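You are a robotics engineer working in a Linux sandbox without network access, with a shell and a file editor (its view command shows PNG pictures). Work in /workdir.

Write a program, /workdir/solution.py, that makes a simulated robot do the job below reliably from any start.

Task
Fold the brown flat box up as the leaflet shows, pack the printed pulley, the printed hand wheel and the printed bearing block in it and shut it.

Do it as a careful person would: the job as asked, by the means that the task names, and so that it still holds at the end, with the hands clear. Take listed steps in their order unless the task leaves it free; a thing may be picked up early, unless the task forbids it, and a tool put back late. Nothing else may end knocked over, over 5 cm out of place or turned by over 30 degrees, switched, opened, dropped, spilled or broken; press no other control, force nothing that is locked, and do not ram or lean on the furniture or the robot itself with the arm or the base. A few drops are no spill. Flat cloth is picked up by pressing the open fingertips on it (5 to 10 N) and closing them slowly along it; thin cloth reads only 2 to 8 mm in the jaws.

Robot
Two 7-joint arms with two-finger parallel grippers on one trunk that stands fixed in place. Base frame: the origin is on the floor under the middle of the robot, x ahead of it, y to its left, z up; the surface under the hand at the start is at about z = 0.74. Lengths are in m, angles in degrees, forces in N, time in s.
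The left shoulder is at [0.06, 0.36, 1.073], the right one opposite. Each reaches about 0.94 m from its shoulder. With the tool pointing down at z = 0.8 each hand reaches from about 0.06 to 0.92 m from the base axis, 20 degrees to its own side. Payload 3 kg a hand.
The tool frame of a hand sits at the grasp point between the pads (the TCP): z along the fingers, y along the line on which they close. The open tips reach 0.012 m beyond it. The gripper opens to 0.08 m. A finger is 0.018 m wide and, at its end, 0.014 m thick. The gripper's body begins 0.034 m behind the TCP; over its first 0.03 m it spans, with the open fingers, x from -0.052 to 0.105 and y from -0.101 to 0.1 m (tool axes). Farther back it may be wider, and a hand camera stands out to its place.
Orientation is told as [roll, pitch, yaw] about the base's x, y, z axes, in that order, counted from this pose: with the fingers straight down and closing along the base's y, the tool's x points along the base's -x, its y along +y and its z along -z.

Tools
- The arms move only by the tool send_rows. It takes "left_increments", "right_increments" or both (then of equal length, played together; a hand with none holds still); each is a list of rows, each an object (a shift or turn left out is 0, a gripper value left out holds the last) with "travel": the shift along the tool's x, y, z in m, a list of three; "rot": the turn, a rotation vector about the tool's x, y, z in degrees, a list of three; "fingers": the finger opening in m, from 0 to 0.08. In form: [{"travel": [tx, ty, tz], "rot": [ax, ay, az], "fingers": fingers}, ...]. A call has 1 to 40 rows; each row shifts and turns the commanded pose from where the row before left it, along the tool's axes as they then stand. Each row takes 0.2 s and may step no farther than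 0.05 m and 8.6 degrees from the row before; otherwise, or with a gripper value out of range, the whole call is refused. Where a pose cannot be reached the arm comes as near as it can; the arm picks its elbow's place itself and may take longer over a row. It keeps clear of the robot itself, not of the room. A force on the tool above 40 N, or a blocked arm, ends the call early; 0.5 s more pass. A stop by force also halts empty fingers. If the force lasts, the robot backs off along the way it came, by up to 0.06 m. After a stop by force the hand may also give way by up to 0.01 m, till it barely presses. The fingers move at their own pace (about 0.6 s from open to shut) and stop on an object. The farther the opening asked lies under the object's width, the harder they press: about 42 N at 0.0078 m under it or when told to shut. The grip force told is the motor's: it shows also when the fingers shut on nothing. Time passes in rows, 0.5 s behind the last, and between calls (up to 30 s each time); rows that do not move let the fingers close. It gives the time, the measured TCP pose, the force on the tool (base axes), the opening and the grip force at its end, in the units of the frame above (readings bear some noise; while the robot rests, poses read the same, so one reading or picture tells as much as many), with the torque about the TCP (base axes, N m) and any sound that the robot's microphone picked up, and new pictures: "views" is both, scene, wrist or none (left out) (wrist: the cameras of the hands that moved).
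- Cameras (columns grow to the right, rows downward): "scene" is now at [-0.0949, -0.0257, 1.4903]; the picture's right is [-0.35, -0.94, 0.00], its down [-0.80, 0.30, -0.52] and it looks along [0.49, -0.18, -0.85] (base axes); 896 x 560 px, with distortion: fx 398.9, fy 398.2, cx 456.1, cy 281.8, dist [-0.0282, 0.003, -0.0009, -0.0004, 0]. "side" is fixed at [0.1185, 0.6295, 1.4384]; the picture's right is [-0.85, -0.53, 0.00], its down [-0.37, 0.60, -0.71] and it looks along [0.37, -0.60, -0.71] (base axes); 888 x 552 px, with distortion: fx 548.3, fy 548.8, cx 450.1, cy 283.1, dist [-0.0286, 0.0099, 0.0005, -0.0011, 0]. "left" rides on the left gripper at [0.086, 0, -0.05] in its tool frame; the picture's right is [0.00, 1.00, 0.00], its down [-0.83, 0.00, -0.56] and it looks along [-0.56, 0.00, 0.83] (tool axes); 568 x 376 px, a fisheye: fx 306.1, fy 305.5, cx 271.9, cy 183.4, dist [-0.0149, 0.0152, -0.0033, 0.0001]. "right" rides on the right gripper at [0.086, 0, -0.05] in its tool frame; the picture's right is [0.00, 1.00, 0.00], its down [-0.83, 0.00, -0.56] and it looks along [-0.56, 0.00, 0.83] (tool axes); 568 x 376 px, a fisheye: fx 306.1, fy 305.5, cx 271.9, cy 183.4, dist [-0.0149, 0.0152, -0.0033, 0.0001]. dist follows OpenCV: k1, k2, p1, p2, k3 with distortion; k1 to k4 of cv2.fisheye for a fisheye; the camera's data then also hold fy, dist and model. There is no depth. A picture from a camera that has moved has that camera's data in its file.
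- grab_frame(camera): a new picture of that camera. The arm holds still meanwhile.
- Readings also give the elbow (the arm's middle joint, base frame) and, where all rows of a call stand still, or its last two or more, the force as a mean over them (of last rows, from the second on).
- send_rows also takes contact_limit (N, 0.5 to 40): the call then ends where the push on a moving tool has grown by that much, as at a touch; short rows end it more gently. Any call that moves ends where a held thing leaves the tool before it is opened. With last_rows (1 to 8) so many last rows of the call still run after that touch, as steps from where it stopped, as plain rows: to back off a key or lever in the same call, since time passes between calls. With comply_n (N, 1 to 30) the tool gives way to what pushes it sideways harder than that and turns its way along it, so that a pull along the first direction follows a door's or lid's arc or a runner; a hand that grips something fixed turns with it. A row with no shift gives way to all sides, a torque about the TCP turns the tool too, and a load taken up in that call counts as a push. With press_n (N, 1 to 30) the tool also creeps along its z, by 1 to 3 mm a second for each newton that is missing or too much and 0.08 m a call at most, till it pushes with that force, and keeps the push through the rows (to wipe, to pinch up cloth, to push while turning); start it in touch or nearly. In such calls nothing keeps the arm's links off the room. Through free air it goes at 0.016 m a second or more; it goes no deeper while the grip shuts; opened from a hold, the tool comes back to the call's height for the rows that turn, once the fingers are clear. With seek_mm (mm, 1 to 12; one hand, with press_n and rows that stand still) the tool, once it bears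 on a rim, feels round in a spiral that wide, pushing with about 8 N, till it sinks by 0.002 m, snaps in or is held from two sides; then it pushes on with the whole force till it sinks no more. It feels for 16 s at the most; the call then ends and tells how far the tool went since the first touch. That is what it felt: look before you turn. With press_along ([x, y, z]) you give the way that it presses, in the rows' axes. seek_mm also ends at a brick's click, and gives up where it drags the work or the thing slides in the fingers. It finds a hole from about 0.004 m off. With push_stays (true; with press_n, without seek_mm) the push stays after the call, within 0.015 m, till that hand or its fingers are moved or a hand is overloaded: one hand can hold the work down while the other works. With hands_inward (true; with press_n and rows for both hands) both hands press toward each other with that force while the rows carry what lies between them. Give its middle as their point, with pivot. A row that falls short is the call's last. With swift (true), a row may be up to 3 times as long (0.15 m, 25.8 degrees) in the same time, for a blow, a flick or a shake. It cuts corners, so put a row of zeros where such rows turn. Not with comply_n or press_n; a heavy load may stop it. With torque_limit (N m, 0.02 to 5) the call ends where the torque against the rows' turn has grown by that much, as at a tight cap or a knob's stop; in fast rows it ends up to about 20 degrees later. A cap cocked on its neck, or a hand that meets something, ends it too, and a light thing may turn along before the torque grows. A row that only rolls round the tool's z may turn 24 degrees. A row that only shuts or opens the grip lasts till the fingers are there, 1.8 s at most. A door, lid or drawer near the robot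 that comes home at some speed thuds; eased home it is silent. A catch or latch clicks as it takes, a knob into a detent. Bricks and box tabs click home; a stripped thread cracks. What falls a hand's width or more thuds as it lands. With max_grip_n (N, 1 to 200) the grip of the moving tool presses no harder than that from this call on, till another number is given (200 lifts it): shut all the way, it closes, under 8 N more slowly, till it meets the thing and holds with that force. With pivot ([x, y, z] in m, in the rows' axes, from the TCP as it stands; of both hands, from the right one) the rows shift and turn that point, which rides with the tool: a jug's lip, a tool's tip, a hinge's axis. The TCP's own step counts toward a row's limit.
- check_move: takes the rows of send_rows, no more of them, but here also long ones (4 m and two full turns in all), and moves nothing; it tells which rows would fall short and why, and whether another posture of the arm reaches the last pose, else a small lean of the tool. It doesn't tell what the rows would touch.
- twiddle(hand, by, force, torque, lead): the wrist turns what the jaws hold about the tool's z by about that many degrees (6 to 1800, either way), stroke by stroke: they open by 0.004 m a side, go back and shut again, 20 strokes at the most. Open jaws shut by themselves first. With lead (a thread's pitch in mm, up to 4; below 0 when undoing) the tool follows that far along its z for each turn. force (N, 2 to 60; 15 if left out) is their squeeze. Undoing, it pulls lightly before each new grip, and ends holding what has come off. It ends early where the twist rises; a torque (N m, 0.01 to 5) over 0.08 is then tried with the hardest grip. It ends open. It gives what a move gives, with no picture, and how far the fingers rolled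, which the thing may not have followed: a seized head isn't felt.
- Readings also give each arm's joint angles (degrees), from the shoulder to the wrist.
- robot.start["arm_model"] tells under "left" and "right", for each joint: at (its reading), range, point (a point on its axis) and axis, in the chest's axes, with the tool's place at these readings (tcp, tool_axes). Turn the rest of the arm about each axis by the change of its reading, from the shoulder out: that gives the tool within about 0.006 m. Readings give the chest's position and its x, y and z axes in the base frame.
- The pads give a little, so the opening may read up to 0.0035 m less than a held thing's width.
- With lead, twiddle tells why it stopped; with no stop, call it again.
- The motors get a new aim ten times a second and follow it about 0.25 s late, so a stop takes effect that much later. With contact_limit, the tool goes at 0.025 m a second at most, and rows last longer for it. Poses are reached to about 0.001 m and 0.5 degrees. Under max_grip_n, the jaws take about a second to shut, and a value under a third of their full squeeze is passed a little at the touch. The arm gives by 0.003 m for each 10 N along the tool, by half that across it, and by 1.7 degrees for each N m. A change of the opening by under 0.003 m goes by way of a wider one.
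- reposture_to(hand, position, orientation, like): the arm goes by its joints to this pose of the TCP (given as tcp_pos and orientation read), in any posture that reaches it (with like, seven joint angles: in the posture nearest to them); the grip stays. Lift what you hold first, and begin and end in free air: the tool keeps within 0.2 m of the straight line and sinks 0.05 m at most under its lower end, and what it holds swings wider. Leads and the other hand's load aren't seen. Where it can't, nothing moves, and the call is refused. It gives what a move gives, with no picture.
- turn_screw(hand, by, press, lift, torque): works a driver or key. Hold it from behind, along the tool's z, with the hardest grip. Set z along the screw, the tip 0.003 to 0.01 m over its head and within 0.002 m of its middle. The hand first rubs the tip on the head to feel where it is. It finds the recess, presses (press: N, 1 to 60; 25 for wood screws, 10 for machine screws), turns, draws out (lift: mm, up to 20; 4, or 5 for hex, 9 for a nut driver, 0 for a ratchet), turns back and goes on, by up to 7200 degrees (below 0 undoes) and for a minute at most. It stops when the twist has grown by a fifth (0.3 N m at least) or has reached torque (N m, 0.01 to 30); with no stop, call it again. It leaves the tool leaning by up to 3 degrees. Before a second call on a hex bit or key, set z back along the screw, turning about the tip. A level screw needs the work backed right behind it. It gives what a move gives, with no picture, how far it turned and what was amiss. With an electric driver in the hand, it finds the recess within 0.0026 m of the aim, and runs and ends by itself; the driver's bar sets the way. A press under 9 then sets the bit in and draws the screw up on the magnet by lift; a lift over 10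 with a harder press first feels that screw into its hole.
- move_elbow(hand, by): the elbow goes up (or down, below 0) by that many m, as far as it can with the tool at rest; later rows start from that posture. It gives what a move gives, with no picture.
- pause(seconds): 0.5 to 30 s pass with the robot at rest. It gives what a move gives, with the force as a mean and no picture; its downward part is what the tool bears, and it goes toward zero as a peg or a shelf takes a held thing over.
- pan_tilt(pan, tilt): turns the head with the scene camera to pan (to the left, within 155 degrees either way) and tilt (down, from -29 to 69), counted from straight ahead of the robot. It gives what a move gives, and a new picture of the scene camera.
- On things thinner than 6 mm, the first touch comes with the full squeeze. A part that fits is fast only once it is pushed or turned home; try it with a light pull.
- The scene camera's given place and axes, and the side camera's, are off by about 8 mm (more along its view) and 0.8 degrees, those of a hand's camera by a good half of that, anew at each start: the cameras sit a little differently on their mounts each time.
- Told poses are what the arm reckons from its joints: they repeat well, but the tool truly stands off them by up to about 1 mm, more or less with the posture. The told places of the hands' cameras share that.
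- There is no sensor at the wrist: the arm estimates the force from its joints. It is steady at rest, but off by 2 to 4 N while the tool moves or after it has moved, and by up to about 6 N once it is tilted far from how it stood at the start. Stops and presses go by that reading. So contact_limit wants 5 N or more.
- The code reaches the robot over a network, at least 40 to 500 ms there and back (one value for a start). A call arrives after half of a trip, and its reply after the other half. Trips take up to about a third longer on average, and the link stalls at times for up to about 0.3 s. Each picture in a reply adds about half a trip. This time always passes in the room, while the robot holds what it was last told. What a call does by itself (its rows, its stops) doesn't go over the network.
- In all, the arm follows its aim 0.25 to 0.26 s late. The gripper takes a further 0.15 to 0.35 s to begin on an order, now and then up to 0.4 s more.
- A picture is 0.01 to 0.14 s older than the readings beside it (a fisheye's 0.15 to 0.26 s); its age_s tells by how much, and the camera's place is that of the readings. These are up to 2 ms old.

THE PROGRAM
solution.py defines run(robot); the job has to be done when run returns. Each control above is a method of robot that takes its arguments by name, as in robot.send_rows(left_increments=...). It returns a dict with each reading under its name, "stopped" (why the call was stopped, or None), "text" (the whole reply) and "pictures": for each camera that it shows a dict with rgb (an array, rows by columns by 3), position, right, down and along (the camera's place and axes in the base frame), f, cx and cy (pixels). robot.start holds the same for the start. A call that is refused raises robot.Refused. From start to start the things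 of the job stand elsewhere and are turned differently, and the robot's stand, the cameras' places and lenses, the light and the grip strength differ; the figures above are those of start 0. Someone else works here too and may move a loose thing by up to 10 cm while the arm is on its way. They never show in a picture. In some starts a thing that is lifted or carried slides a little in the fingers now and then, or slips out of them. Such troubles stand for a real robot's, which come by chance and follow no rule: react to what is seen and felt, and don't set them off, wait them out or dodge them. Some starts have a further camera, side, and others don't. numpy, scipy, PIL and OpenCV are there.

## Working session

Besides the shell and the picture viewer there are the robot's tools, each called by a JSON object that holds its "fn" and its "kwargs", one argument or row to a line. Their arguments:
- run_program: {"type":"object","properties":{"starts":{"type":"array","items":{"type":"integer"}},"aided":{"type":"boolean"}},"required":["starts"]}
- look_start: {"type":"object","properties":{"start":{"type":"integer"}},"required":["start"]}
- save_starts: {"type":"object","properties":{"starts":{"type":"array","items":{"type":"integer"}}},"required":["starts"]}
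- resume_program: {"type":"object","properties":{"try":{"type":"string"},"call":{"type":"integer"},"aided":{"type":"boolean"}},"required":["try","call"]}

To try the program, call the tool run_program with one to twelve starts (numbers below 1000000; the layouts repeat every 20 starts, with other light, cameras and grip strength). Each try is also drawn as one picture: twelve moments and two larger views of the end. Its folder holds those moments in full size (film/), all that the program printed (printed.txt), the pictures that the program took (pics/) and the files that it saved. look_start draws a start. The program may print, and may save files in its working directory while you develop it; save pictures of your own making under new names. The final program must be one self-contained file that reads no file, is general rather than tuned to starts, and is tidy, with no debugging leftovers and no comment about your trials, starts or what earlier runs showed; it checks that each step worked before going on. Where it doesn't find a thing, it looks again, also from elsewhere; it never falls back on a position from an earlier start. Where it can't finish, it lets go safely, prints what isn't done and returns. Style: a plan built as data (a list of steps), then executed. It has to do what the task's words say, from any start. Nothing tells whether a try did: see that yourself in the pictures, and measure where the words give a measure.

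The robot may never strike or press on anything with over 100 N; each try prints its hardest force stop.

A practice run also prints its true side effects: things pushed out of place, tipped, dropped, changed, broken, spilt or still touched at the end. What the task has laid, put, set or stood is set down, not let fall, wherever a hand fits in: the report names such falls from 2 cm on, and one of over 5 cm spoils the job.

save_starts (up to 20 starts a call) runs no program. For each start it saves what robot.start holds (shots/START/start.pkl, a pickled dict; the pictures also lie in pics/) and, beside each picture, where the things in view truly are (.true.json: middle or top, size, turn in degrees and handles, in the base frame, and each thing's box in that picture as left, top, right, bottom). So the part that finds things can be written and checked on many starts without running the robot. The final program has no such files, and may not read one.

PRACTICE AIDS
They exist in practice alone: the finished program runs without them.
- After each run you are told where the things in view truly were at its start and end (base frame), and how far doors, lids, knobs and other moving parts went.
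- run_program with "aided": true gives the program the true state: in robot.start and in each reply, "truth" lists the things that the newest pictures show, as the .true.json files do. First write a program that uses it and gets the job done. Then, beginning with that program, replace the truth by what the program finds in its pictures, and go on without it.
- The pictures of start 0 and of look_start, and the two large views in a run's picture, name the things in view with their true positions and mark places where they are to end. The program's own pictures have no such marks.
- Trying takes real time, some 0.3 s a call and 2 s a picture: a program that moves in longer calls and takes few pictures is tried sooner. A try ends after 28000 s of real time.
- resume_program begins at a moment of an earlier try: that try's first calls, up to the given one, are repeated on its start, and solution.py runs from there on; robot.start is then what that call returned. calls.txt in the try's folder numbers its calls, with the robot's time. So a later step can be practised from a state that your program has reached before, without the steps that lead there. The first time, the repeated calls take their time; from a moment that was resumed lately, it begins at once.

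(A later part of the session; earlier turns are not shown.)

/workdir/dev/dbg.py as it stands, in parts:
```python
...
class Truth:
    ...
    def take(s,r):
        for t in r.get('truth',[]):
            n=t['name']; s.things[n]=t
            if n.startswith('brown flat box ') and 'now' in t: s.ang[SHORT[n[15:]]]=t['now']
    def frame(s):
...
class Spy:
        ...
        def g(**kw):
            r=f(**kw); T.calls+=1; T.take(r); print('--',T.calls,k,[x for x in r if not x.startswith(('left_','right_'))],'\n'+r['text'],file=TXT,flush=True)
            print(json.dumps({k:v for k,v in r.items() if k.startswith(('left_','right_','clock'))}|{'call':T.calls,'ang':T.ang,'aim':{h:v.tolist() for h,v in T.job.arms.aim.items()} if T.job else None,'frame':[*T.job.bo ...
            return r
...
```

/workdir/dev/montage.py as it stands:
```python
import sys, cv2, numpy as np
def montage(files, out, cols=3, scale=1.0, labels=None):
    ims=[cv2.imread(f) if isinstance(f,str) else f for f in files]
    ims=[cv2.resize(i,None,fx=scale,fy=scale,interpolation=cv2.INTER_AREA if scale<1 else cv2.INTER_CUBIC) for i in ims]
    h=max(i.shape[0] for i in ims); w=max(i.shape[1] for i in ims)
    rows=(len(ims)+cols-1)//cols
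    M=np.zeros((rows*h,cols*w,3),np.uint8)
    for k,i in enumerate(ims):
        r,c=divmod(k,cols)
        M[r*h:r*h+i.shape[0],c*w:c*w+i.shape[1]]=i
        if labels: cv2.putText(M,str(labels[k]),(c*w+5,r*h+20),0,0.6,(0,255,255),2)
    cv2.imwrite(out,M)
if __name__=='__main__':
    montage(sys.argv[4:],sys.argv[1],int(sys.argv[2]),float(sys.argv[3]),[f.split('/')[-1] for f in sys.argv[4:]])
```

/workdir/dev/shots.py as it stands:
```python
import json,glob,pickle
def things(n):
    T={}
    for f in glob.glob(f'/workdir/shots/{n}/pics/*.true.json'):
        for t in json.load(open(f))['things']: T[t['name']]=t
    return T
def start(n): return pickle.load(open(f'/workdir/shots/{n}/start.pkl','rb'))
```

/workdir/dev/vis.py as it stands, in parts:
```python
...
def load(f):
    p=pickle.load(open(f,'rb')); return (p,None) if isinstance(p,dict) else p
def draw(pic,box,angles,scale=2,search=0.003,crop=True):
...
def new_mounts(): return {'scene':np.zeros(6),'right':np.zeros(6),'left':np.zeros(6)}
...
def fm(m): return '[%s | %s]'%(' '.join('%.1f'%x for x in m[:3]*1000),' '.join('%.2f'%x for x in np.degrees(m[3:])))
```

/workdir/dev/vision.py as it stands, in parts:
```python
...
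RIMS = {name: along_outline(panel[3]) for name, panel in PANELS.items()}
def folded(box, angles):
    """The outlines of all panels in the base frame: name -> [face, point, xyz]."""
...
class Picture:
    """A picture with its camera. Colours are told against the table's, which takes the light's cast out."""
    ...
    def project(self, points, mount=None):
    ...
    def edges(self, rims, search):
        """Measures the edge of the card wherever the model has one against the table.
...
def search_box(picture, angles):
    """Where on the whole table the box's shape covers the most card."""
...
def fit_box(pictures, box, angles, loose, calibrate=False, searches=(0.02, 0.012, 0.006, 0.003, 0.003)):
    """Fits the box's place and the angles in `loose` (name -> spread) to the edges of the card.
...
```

```bash
cd /workdir; cat > /tmp/t2.py <<'P'
exec(open('/workdir/dev/vis.py').read())
M=new_mounts(); b=things(10)['brown flat box']; print(b)
pics=[Picture(f.split('_')[-2],load(f)[0],M,b['centre'][:2]) for f in sorted(glob.glob('/workdir/runs/011_start10/v0[0-5]*.pkl'))]
f=search_box(pics[0],{}); g,_,s=fit_box(pics,f,{},{},True,(0.03,0.03,0.02,0.012,0.006,0.003,0.003)); print(g.xy,g.yaw,s); [print(c,fm(M[c])) for c in M]
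# residual per model point, wrist pics, in mm
rims=folded(g,{}); P=np.concatenate(list(rims.values()),1); flat=np.concatenate(list(RIMS.values()),1)[0]; names=sum([[k]*v.shape[1] for k,v in RIMS.items()],[])
acc={}
for p in pics[1:]:
    idx,n,e,_=p.edges(rims,0.005); u=p.project(P[idx]); d=e-(u*n).sum(1)
    J=np.stack([((p.project(P[idx]+dd)-u)*n).sum(1) for dd in(np.array([.001,0,0]),np.array([0,.001,0]))],1)
    for i,dd,j in zip(idx[1],d,J): acc.setdefault(i,[]).append(dd/np.linalg.norm(j))
last=None
for i in sorted(acc):
    if names[i]!=last: print('\n'+names[i],end=': '); last=names[i]
    if 'side' in last and i%6 or last in('inner','flap') and i%2: continue
    print('(%.0f,%.0f)%.1f'%(*flat[i,:2]*1000,np.median(acc[i])),end=' ')
montage([draw(p,g,{},2) for p in (pics[1],pics[4])],'/workdir/dev/m0.png',1)
P
python3 /tmp/t2.py
```

```text
{'name': 'brown flat box', 'centre': [0.456, 0.218, 0.741], 'size': [0.173, 0.183, 0.003], 'yaw': -20.0, 'tilt': 0, 'foot_top_z': [0.74, 0.743], 'box': [62, -109, 279, 110]}
[0.45693207 0.21713105] -20.289101294331648 0.8180778032036613
scene [-8.6 5.5 3.3 | -0.33 0.62 -0.18]
right [-1.2 4.0 3.8 | 0.06 -0.11 -0.50]
left [6.0 3.3 3.5 | 0.11 -0.19 0.24]

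top: (84,-146)-0.4 (-84,-150)-0.1 (-84,-146)0.0 
inner: (82,-154)1.4 (82,-162)1.2 (82,-170)0.7 (82,-178)0.2 (82,-186)-0.1 (82,-194)-0.6 (78,-198)0.3 (70,-198)0.6 (62,-198)2.9 (54,-198)3.5 (46,-198)3.5 (38,-198)3.4 (30,-198)1.2 (22,-198)0.3 (14,-198)0.3 (6,-198)0.4 (-2,-198)0.4 (-10,-198)0.3 (-18,-198)0.3 (-26,-198)0.3 (-34,-198)3.1 (-42,-198)3.3 (-50,-198)3.4 (-58,-198)3.3 (-66,-198)0.9 (-74,-198)0.3 (-82,-190)-0.2 (-82,-182)0.1 (-82,-174)0.6 (-82,-166)1.1 (-82,-158)1.6 
lid: (82,147)0.7 (82,308)2.1 (82,312)0.7 (82,316)0.1 (78,316)1.3 (-78,316)1.2 (-82,316)0.8 (-82,312)1.2 (-82,147)1.2 
flap: (77,316)1.8 (75,323)0.5 (73,331)0.6 (70,339)0.8 (68,346)0.8 (66,354)0.8 (61,358)0.8 (53,358)0.7 (45,358)0.8 (37,358)0.7 (28,358)0.8 (20,358)0.8 (12,358)0.8 (4,358)0.7 (-4,358)0.7 (-12,358)0.6 (-20,358)0.6 (-28,358)0.6 (-37,358)0.6 (-45,358)0.6 (-53,358)0.5 (-61,358)0.6 (-66,354)0.7 (-68,346)0.7 (-70,339)0.6 (-73,331)0.5 (-75,323)0.5 
near side: (-138,-68)-0.2 (-138,-44)-0.1 (-138,-20)-0.2 (-138,4)-0.3 (-138,28)-0.5 (-138,52)-0.4 (-138,76)-0.4 
near wing: (-85,149)-0.6 (-95,153)-0.4 (-99,156)-0.4 (-102,158)-1.0 (-105,161)-1.2 (-108,165)-1.2 (-111,168)-1.6 (-113,171)-1.4 (-115,174)-1.4 (-117,178)-1.2 (-119,181)-1.4 (-120,185)-1.0 (-122,189)-0.6 (-124,193)-0.1 (-125,197)-0.1 (-125,201)0.0 (-125,205)0.1 (-125,209)0.1 (-125,213)0.1 (-125,217)0.1 (-125,221)0.1 (-125,225)0.1 (-125,229)0.4 (-125,233)0.3 (-125,237)0.3 (-125,241)0.3 (-125,245)0.3 (-125,249)0.0 (-125,253)0.1 (-125,257)0.1 (-125,261)0.1 (-125,265)0.1 (-125,269)0.1 (-125,273)0.1 (-125,277)0.1 (-125,281)0.1 (-125,285)0.0 (-125,289)0.0 (-125,293)-1.0 (-121,294)-0.5 (-117,296)-0.3 (-113,297)-0.2 (-109,299)-0.2 (-105,300)-0.1 (-102,302)0.0 (-98,303)0.2 (-94,305)0.1 (-90,306)0.3 (-86,308)0.5 
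near front ear: (-136,-88)1.4 (-136,-92)-0.0 (-136,-96)-0.1 (-136,-100)-0.1 (-136,-104)-0.1 (-136,-108)-0.1 (-136,-112)-0.1 (-136,-116)-0.0 (-136,-120)-0.0 (-136,-124)-0.1 (-136,-128)-0.7 (-134,-132)-0.0 (-132,-135)0.1 (-130,-139)0.2 (-128,-143)0.5 (-126,-146)0.9 (-122,-146)2.0 (-118,-146)2.0 (-114,-146)2.1 (-110,-146)2.1 (-106,-146)2.0 (-102,-146)2.0 (-98,-146)2.1 (-94,-146)2.0 
near back ear: (-136,88)0.2 (-136,92)-0.3 (-136,96)-0.4 (-136,100)-0.3 (-136,104)-0.4 (-136,108)-0.4 (-136,112)-0.4 (-136,116)-0.2 (-136,120)-0.3 (-136,124)-0.4 (-136,128)-0.9 (-134,132)-0.6 (-132,135)-0.5 (-130,139)-0.5 (-128,143)-0.5 (-126,146)-0.8 (-122,146)-0.2 (-118,146)-0.2 (-114,146)-0.2 (-110,146)-0.1 (-106,146)-0.1 (-102,146)-0.1 (-98,146)0.3 
far side: (138,-76)-0.6 (138,-52)-0.2 (138,-28)-0.3 (138,-4)-0.1 (138,20)-0.1 (138,44)-0.2 (138,68)-0.4 
far wing: (85,149)-0.4 (89,150)-1.8 (95,153)-0.5 (99,156)-0.5 (102,158)-1.2 (105,161)-1.1 (108,165)-1.1 (111,168)-1.6 (113,171)-1.6 (115,174)-1.4 (117,178)-1.4 (119,181)-1.8 (120,185)-1.2 (122,189)-0.5 (124,193)-0.1 (125,197)-0.1 (125,201)0.1 (125,205)0.1 (125,209)0.1 (125,213)0.1 (125,217)0.2 (125,221)0.1 (125,225)0.1 (125,229)0.2 (125,233)0.2 (125,237)0.1 (125,241)0.1 (125,245)-0.0 (125,249)-0.0 (125,253)0.0 (125,257)0.1 (125,261)0.1 (125,265)0.1 (125,269)0.0 (125,273)0.0 (125,277)0.0 (125,281)0.1 (125,285)0.1 (125,289)0.0 (125,293)-1.2 (121,294)-0.2 (117,296)0.4 (113,297)0.1 (109,299)0.2 (105,300)0.3 (102,302)0.3 (98,303)0.3 (94,305)0.7 (90,306)0.5 (86,308)0.6 (82,309)1.4 
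far front ear: (136,-88)0.2 (136,-92)-0.3 (136,-96)-0.3 (136,-100)-0.3 (136,-104)-0.2 (136,-108)-0.1 (136,-112)-0.1 (136,-116)-0.1 (136,-120)0.1 (136,-124)0.0 (136,-128)-0.2 (134,-132)0.6 (132,-135)0.6 (130,-139)0.6 (128,-143)0.9 (126,-146)1.0 (122,-146)2.1 (118,-146)2.1 (114,-146)2.2 (110,-146)2.1 (106,-146)2.1 (102,-146)2.1 (98,-146)2.2 (94,-146)2.2 
far back ear: (136,92)-0.5 (136,96)-0.5 (136,100)-0.5 (136,104)-0.5 (136,108)-0.2 (136,112)-0.2 (136,116)-0.2 (136,120)-0.1 (136,124)-0.5 (136,128)-0.9 (134,132)-0.7 (132,135)-0.6 (130,139)-0.2 (128,143)-0.1 (126,146)-0.7 (122,146)0.6 (118,146)0.6 (114,146)0.5 (110,146)0.6 (106,146)0.7 (102,146)0.6 (98,146)0.4 
```

View /workdir/dev/m0.png

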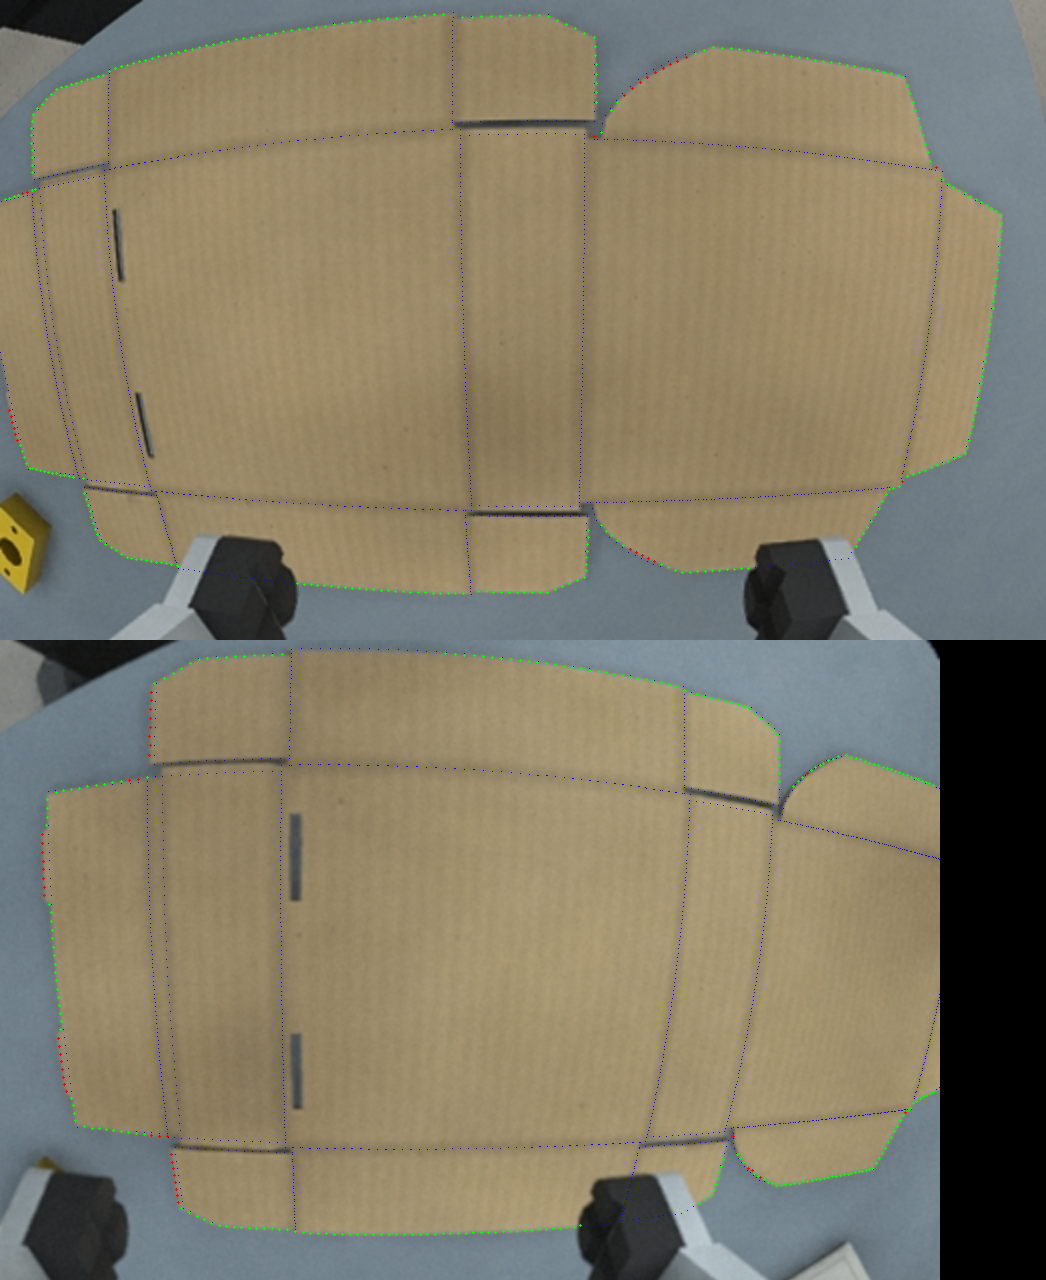

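```bash
cd /workdir
for r in 027 028 029 030 031; do echo == $r; grep -v "^ " runs/${r}_start2/log.txt | cut -c1-170 | grep -v "bite\|low\|feel\|over\|rest\|peek"; done; sed -n '/^def run/,$p' runs/030_start2/solution.py; sed -n '/^def run/,$p' runs/029_start2/solution.py
```

```text
== 027
c155 t282 roll R[0.6 -89.0 70.9] e[0.6 -1.2 1.9] F[-2 -2 6] w24.2  | Lbe=88 Lfe=108 Ls=80 Rbe=88 Rfe=108 Rs=80 box=[1 -0 0] y0 t0 fw=93 in=13 top=27
c156 t283 roll R[0.4 -82.1 63.7] e[0.4 -0.7 1.7] F[-2 -2 4] w24.2  | top=42
c157 t284 roll R[0.4 -88.2 60.5] e[0.4 0.7 3.6] F[0 1 8] w24.6  | Lfe=91 Rfe=93 fw=86 in=15 top=52
c158 t285 roll R[0.4 -86.3 55.0] e[0.4 0.6 5.1] F[-1 1 12] w24.8  | Ls=84 Rfe=96 Rs=83 fw=85 in=16 top=66
c159 t286 roll R[0.6 -84.6 48.8] e[0.6 0.8 4.8] F[-2 -1 11] w25.3  | Ls=88 Rfe=98 Rs=88 fw=86 in=14 top=82
c160 t289 unpin L[-34.9 100.6 130.0] e[0.1 0.6 -0.0] F[1 -1 -1]  | Rs=89 in=14 top=85
c162 t292 wipe R[1.0 -84.1 45.5] e[1.0 -0.6 5.6] F[-5 -5 14] w24.4  | Lfe=90 Ls=90 Rfe=96 Rs=92 in=14 top=94
c163 t293 wipe R[1.3 -83.6 45.7] e[1.3 -0.5 9.8] F[-4 -8 23] w23.9  | box=[2 -0 0] y0 t0 fw=86 in=17
c164 t294 wipe R[2.0 -82.7 45.7] e[2.0 0.2 14.3] F[-7 -9 31] w23.7  | Rfe=95 box=[3 2 0] y0 t0 in=23 top=92
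c165 t295 wipe R[1.4 -82.4 29.7] e[1.4 0.2 3.7] F[-2 -6 12] w24.8  | Rfe=90 Rs=90 box=[2 -1 1] y0 t0 fw=88 in=50 top=98
c166 t296 w15 R[1.0 -85.5 28.5] e[1.0 2.0 4.5] F[-3 2 8] w18.2  | box=[2 -1 0] y0 t0 in=63 top=96
c167 t297 pinch R[1.1 -86.0 28.4] e[1.1 3.0 4.4] F[-2 2 8] w16.6  | Ls=89 Rs=89 in=73 top=90
c168 t298 open R[-0.0 -90.8 26.3] e[-0.0 -0.8 0.3] F[-1 -1 1] w60.0  | box=[2 -5 0] y0 t0 fw=87 in=53 top=83
c169 t299 up R[0.6 -91.1 99.6] e[0.6 -1.1 -0.4] F[0 -2 -0] w60.0  | Lfe=87 Ls=81 Rfe=87 Rs=80 box=[2 -9 1] y0 t0 fw=50 in=35 top=54
== 028
c162 t293 wipe R[1.3 -80.1 42.3] e[1.3 -1.3 2.9] F[-0 -4 8] w36.3  | Lbe=88 Lfe=95 Ls=89 Rbe=87 Rfe=98 Rs=90 box=[2 4 0] y0 t0 fw=91 in=12 top=90
c163 t294 wipe R[1.2 -77.3 37.3] e[1.2 0.3 3.0] F[1 -1 5] w36.6  | Lfe=93 Ls=91 Rfe=94 in=20 top=98
c164 t295 wipe R[0.9 -76.2 28.3] e[0.9 0.4 2.3] F[-1 -0 3] w36.3  | box=[2 -0 0] y0 t0 in=35
c165 t297 wipe R[0.0 -80.3 16.9] e[0.0 -0.7 -0.1] F[-2 0 1] w45.5  | Lfe=90 Ls=90 Rfe=90 Rs=90 box=[2 -9 0] y0 t0 fw=88 in=39 top=94
c166 t298 wipe R[-0.0 -84.6 12.2] e[-0.0 -1.0 0.2] F[-1 -0 2] w23.5  | Lbe=88 box=[2 -3 2] y0 t1 bw=1 fw=89 in=70 top=91
c167 t300 wipe R[0.2 -90.1 11.5] e[0.2 -1.1 -0.5] F[-0 -1 1] w9.0  | Ls=88 Rbe=86 Rs=88 box=[2 -2 1] y0 t0 bw=-0 fw=90 in=110 top=71
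c168 t301  R[0.3 -90.2 11.4] e[0.3 -1.2 -0.6] F[-1 -1 1] w9.0  | 
c169 t302 press R[0.6 -89.8 11.1] e[0.6 -0.8 5.1] F[-2 -4 11] w9.0  | 
c171 t304 open R[0.4 -90.9 13.7] e[0.4 -0.9 -0.3] F[-0 -0 1] w59.8  | in=106
c172 t305 up R[0.7 -90.8 99.8] e[0.7 -0.8 -0.2] F[1 -2 -0] w59.8  | 
== 029
c173 t307 down R[-19.3 -89.9 14.1] e[0.7 -0.4 0.1] F[1 -0 0] w29.9  | Lbe=87 Lfe=90 Ls=88 Rbe=86 Rfe=90 Rs=88 box=[2 -2 1] y0 t0 fw=90 in=106 top=70
c174 t308 w15 R[-19.5 -90.4 13.9] e[0.5 -0.9 -0.1] F[1 -1 0] w15.0  | 
c175 t310 w10.5 R[-19.5 -90.3 13.9] e[0.5 -0.8 -0.1] F[1 -1 0] w11.5  | box=[2 -3 1] y0 t0
c176 t311  R[-19.5 -90.3 14.0] e[0.5 -0.8 0.0] F[1 -1 0] w11.5  | 
69.8 106.7
c177 t312 press R[-19.2 -90.0 12.2] e[0.8 -0.5 3.2] F[-0 -3 8] w11.5  | box=[2 -3 0] y0 t0
69.9 106.8
c178 t313 press R[-19.3 -90.1 9.9] e[0.7 -0.6 3.9] F[0 -4 9] w11.7  | box=[2 -3 1] y0 t0
70.0 106.8
c179 t314 press R[-19.1 -90.1 9.9] e[0.9 -0.6 6.9] F[-2 -6 16] w11.7  | 
70.0 106.8
c180 t315 pinch R[-19.2 -90.5 10.0] e[0.0 0.0 0.0] F[0 -2 2] w9.2 STOP stopped in row 1 (right hand): the force on the tool passed its limit at 40 N (the readings are fro
== 030
c167 t299 pinch R[0.3 -90.6 12.1] e[0.3 -1.1 0.1] F[-0 -1 2] w10.1  | Lbe=88 Lfe=90 Ls=88 Rbe=87 Rfe=90 Rs=88 box=[2 -3 1] y0 t0 fw=90 in=109 top=70
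c168 t301 g14 R[0.2 -90.6 11.8] e[0.2 -1.1 -0.2] F[-1 -1 1] w9.2  | box=[1 -2 1] y0 t0 top=71
c169 t302 g9 R[0.2 -90.6 11.7] e[0.2 -1.1 -0.3] F[-0 -1 1] w9.2  | 
c170 t304 g6 R[0.2 -90.6 11.7] e[0.2 -1.1 -0.3] F[-0 -1 1] w9.2  | 
c171 t305 press R[0.1 -90.1 11.3] e[0.1 -0.6 3.3] F[-3 -3 8] w9.2  | box=[2 -2 1] y0 t0
c172 t306 press R[0.5 -89.9 11.3] e[0.5 -0.4 6.3] F[-5 -5 14] w9.2  | 
c173 t307 press R[0.8 -89.6 11.0] e[0.8 -0.1 9.0] F[-5 -7 20] w9.2  | box=[2 -1 1] y0 t0 in=107 top=73
c174 t308 ease R[0.1 -90.8 11.6] e[0.1 -1.3 -0.4] F[0 -1 0] w9.2  | box=[2 -3 1] y0 t0 in=107
c175 t309 open R[0.3 -89.8 13.2] e[0.3 -0.3 -0.8] F[0 -1 -0] w49.5  | in=105 top=74
c176 t311 up R[0.3 -90.4 100.0] e[0.3 -0.9 0.0] F[-0 -1 0] w49.5  | 
== 031
c178 t315 down R[0.0 -88.9 59.8] e[0.0 -0.9 -0.2] F[1 -0 0]  | Lbe=87 Lfe=90 Ls=88 Rbe=86 Rs=88 box=[0 0 1] y0 t0 fw=90 in=105 top=74
c179 t316 press R[0.1 -88.4 55.0] e[0.1 -0.4 2.0] F[0 -2 6]  heard: click, click | box=[0 0 0] y0 t0 in=98 top=81
c180 t317 press R[0.0 -87.8 54.8] e[0.0 0.2 4.8] F[-1 -2 11]  | Lfe=91 fw=90
c181 t318 press R[0.0 -87.6 54.4] e[0.0 0.4 7.4] F[-3 -4 17]  | in=96 top=84
c182 t319 press R[0.3 -87.5 54.2] e[0.3 0.5 9.2] F[-5 -6 23]  | in=92 top=87
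c184 t323 up R[-0.0 -88.8 99.2] e[-0.0 -0.8 -0.8] F[-1 -1 0]  | Lfe=90 box=[0 0 1] y0 t0 fw=89 in=91 top=88
def run(robot):
    robot,j=begin(robot)
    def P(z,jaws): return pose(0,-0.0895,z,0,(0,0),jaws)
    def A(): log('    ',T.ang['fw'],T.ang['top'],T.ang['in'],j.arms.last['right_grasp_force'])
    j.go(right=[P(0.012,0)],step=0.004,tag='pinch'); A()
    for g in (14,9,6):
        j.go(right=[P(0.012,0)]*5,options=dict(max_grip_n=g),tag='g%d'%g); A()
    for z in (0.008,0.005,0.002):
        j.go(right=[P(z,0)],step=0.002,tag='press'); A()
    j.go(right=[P(0.012,0)],step=0.004,tag='ease'); A()
    j.go(right=[P(0.014,0.05)],options=dict(max_grip_n=200),tag='open'); A()
    j.go(right=[P(0.1,0.05)],step=0.02,tag='up'); A()
    j.peek('right',0,0.04,0.08)
    j.rest('right')
def run(robot):
    robot,j=begin(robot)
    def P(z,jaws): return pose(-0.02,-0.0895,z,0,(0,0),jaws)
    j.go(right=[P(0.1,0.03),P(0.014,0.03)],step=0.02,tag='down')
    j.go(right=[P(0.014,0.015)],tag='w15')
    j.go(right=[P(0.014,0.0105)],tag='w10.5'); j.arms.pause(1); report(j.arms,j.box,['right']); log(T.ang['top'],T.ang['in'])
    for z in (0.009,0.006,0.003):
        j.go(right=[P(z,0.0105)],step=0.002,tag='press'); log(T.ang['top'],T.ang['in'])
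    j.go(right=[P(0.003,0.006)],step=0.002,tag='pinch'); log(T.ang['top'],T.ang['in'])
    j.go(right=[P(0.003,0.0105)],step=0.002,tag='ease'); log(T.ang['top'],T.ang['in'])
    j.go(right=[P(0.003,0.03)],step=0.002,tag='open'); log(T.ang['top'],T.ang['in'])
    j.go(right=[P(0.1,0.06)],step=0.02,tag='up'); log(T.ang['top'],T.ang['in'])
    j.peek('right',0,0.04,0.08)
    j.rest('right')
```

```bash
cd /workdir; ls; ls dev; cat dev/core.py
```

```text
__pycache__
dev
pics
runs
shots
solution.py
start0
both.py
build.sh
cam.py
clr.py
core.py
ctrl.npy
dbg.py
e1.py
e2.py
e3.py
e4.py
e5.py
e6.py
e7.py
e8.py
e9.py
fake.py
fitk.py
fitprobe.py
fitprobe2.py
fitprobe3.py
keyposes.py
kin.py
lib0.py
lib1.py
m0.png
m1.png
montage.py
pairs.py
shots.py
show.sh
steps.py
steps_v1.py
steps_v2.py
t_fake.py
t_fake2.py
t_trace.py
vis.py
vision.py
import numpy as np
import cv2
from scipy.spatial.transform import Rotation

HANDS = ('left', 'right')
TOOL_DOWN = np.diag([-1.0, 1.0, -1.0])
TIP_AHEAD = 0.012           # finger ends beyond the TCP
FINGER_Y = 0.0135           # pad to the outer face of a finger's end
FINGER_X = 0.009            # half a finger's width
TABLE_Z = 0.74
SHOULDER = {'left': np.array([0.06, 0.36]), 'right': np.array([0.06, -0.36])}


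class Trouble(Exception):
    """A step did not come out as it should."""


def sind(a):
    return np.sin(np.radians(a))


def cosd(a):
    return np.cos(np.radians(a))


def turn2(a):
    return np.array([[cosd(a), -sind(a)], [sind(a), cosd(a)]])


def wrap(a):
    return (a + 180.0) % 360.0 - 180.0


# ---------------------------------------------------------------- poses
# A pose is [x, y, z, yaw, lean_x, lean_y, jaws]: the middle of the finger ends, the turn about the
# vertical, the way the wrist leans (degrees) and the opening.

def pose(x, y, z, yaw, lean=(0, 0), jaws=0.0):
    return np.array([x, y, z, yaw, lean[0], lean[1], jaws], float)


def axes_of(p):
    lean = Rotation.from_rotvec(np.radians([-p[5], p[4], 0.0]))
    return (lean * Rotation.from_euler('z', p[3], degrees=True)).as_matrix() @ TOOL_DOWN


def corner_drop(p):
    """How far the lowest corner of the fingers lies under their middle."""
    R = axes_of(p)
    return FINGER_X * abs(R[2, 0]) + (FINGER_Y + p[6] / 2) * abs(R[2, 1])


def raised(p, dz):
    return p + np.array([0, 0, dz, 0, 0, 0, 0])


def changed(p, **parts):
    q = np.array(p, float)
    for name, value in parts.items():
        q[dict(x=0, y=1, z=2, yaw=3, lean=slice(4, 6), jaws=6)[name]] = value
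    return q


class Frame:
    """A place and a turn on the table."""

    def __init__(self, x, y, yaw):
        self.xy, self.yaw = np.array([x, y], float), float(yaw)

    def point(self, xy):
        return self.xy + np.asarray(xy, float) @ turn2(self.yaw).T

    def local(self, xy):
        return (np.asarray(xy, float) - self.xy) @ turn2(self.yaw)

    def out(self, p):
        return np.r_[self.point(p[:2]), p[2] + TABLE_Z, p[3] + self.yaw, turn2(self.yaw) @ p[4:6], p[6]]

    def into(self, p):
        return np.r_[self.local(p[:2]), p[2] - TABLE_Z, p[3] - self.yaw, p[4:6] @ turn2(self.yaw), p[6]]


class Arms:
    """Moves both hands along lists of poses and keeps track of what they were told."""

    def __init__(self, robot):
        self.robot, self.last = robot, robot.start
        self.aim = {hand: pose(0, 0, 0, 0, jaws=self.last[hand + '_gripper_width']) for hand in HANDS}
        for hand in HANDS:
            self.aim[hand][3] = {'left': -75, 'right': 90}[hand]
            self.settle(hand)

    def measured(self, hand):
        Q = Rotation.from_euler('xyz', self.last[hand + '_orientation'], degrees=True).as_matrix()
        up = Q[:, 2]
        slant = np.hypot(up[0], up[1])
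        lean = up[:2] / max(slant, 1e-9) * np.degrees(np.arctan2(slant, up[2]))
        Z = Rotation.from_rotvec(np.radians([lean[1], -lean[0], 0.0])).as_matrix() @ Q
        yaw = self.aim[hand][3] + wrap(np.degrees(np.arctan2(Z[1, 0], Z[0, 0])) - self.aim[hand][3])
        return np.r_[np.array(self.last[hand + '_tcp_pos']) - TIP_AHEAD * up, yaw, lean, self.width(hand)]

    def width(self, hand):
        return self.last[hand + '_gripper_width']

    def force(self, hand):
        return np.array(self.last[hand + '_ft_force'])

    def give(self, hand, force):
        """How far the arm yields to a force on the tool."""
        radial = self.aim[hand][:2] - SHOULDER[hand]
        radial /= np.linalg.norm(radial)
        along, up = force[:2] @ radial, force[2]
        return 1e-3 * np.r_[0.33 * force[:2] + radial * (0.13 * along + 0.17 * up), 0.39 * up + 0.17 * along]

    def settle(self, hand):
        """Takes the measured pose as the commanded one."""
        self.aim[hand] = changed(self.measured(hand), jaws=self.aim[hand][6])

    def rows(self, hand, poses, step, turn):
        rows, now = [], self.aim[hand]
        for goal in poses:
            count = 1
            while True:
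                way = [now + (goal - now) * k / count for k in range(count + 1)]
                axes = [axes_of(p) for p in way]
                tcps = [p[:3] - TIP_AHEAD * R[:, 2] for p, R in zip(way, axes)]
                shifts = [R.T @ (b - a) for R, a, b in zip(axes, tcps, tcps[1:])]
                turns = [Rotation.from_matrix(A.T @ B).as_rotvec(degrees=True) for A, B in zip(axes, axes[1:])]
                over = max(np.linalg.norm(shifts, axis=1).max() / step, np.linalg.norm(turns, axis=1).max() / turn,
                           abs(goal[3] - now[3]) / count / turn)
                if over <= 1.001:
                    break
                count = max(count + 1, int(count * over))
            for shift, rot in zip(shifts, turns):
                rows.append({'travel': shift.tolist(), 'rot': rot.tolist(), 'fingers': float(np.clip(goal[6], 0, 0.08))})
            now = goal
        self.aim[hand] = np.array(now, float)
        return rows

    def move(self, ways, step=0.04, turn=8.0, **options):
        """Plays {hand: [poses]}; tells why it stopped, or None."""
        rows = {hand: self.rows(hand, poses, step, turn) for hand, poses in ways.items()}
        count = max(map(len, rows.values()))
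        for first in range(0, count, 40):
            part = {hand + '_increments': (r + [{}] * (count - len(r)))[first:first + 40] for hand, r in rows.items()}
            self.last = self.robot.send_rows(**part, **options)
            if self.last['stopped']:
                for hand in rows if 'contact_limit' in options and '40 N' not in self.last['stopped'] else HANDS:
                    self.settle(hand)
                break
        return self.last['stopped']

    def reposture(self, hand, goal, like):
        """Goes to a pose by the joints, in the posture nearest to the given one."""
        R = axes_of(goal)
        angles = Rotation.from_matrix(R @ TOOL_DOWN).as_euler('xyz', degrees=True)
        self.last = self.robot.reposture_to(hand=hand, position=(goal[:3] - TIP_AHEAD * R[:, 2]).tolist(),
                                            orientation=angles.tolist(), like=list(like))
        self.aim[hand] = changed(goal, jaws=self.aim[hand][6])
        self.settle(hand)

    def joints(self, hand):
        return np.array(self.last[hand + '_joint angles'])

    def pause(self, seconds):
        self.last = self.robot.pause(seconds=seconds)
```

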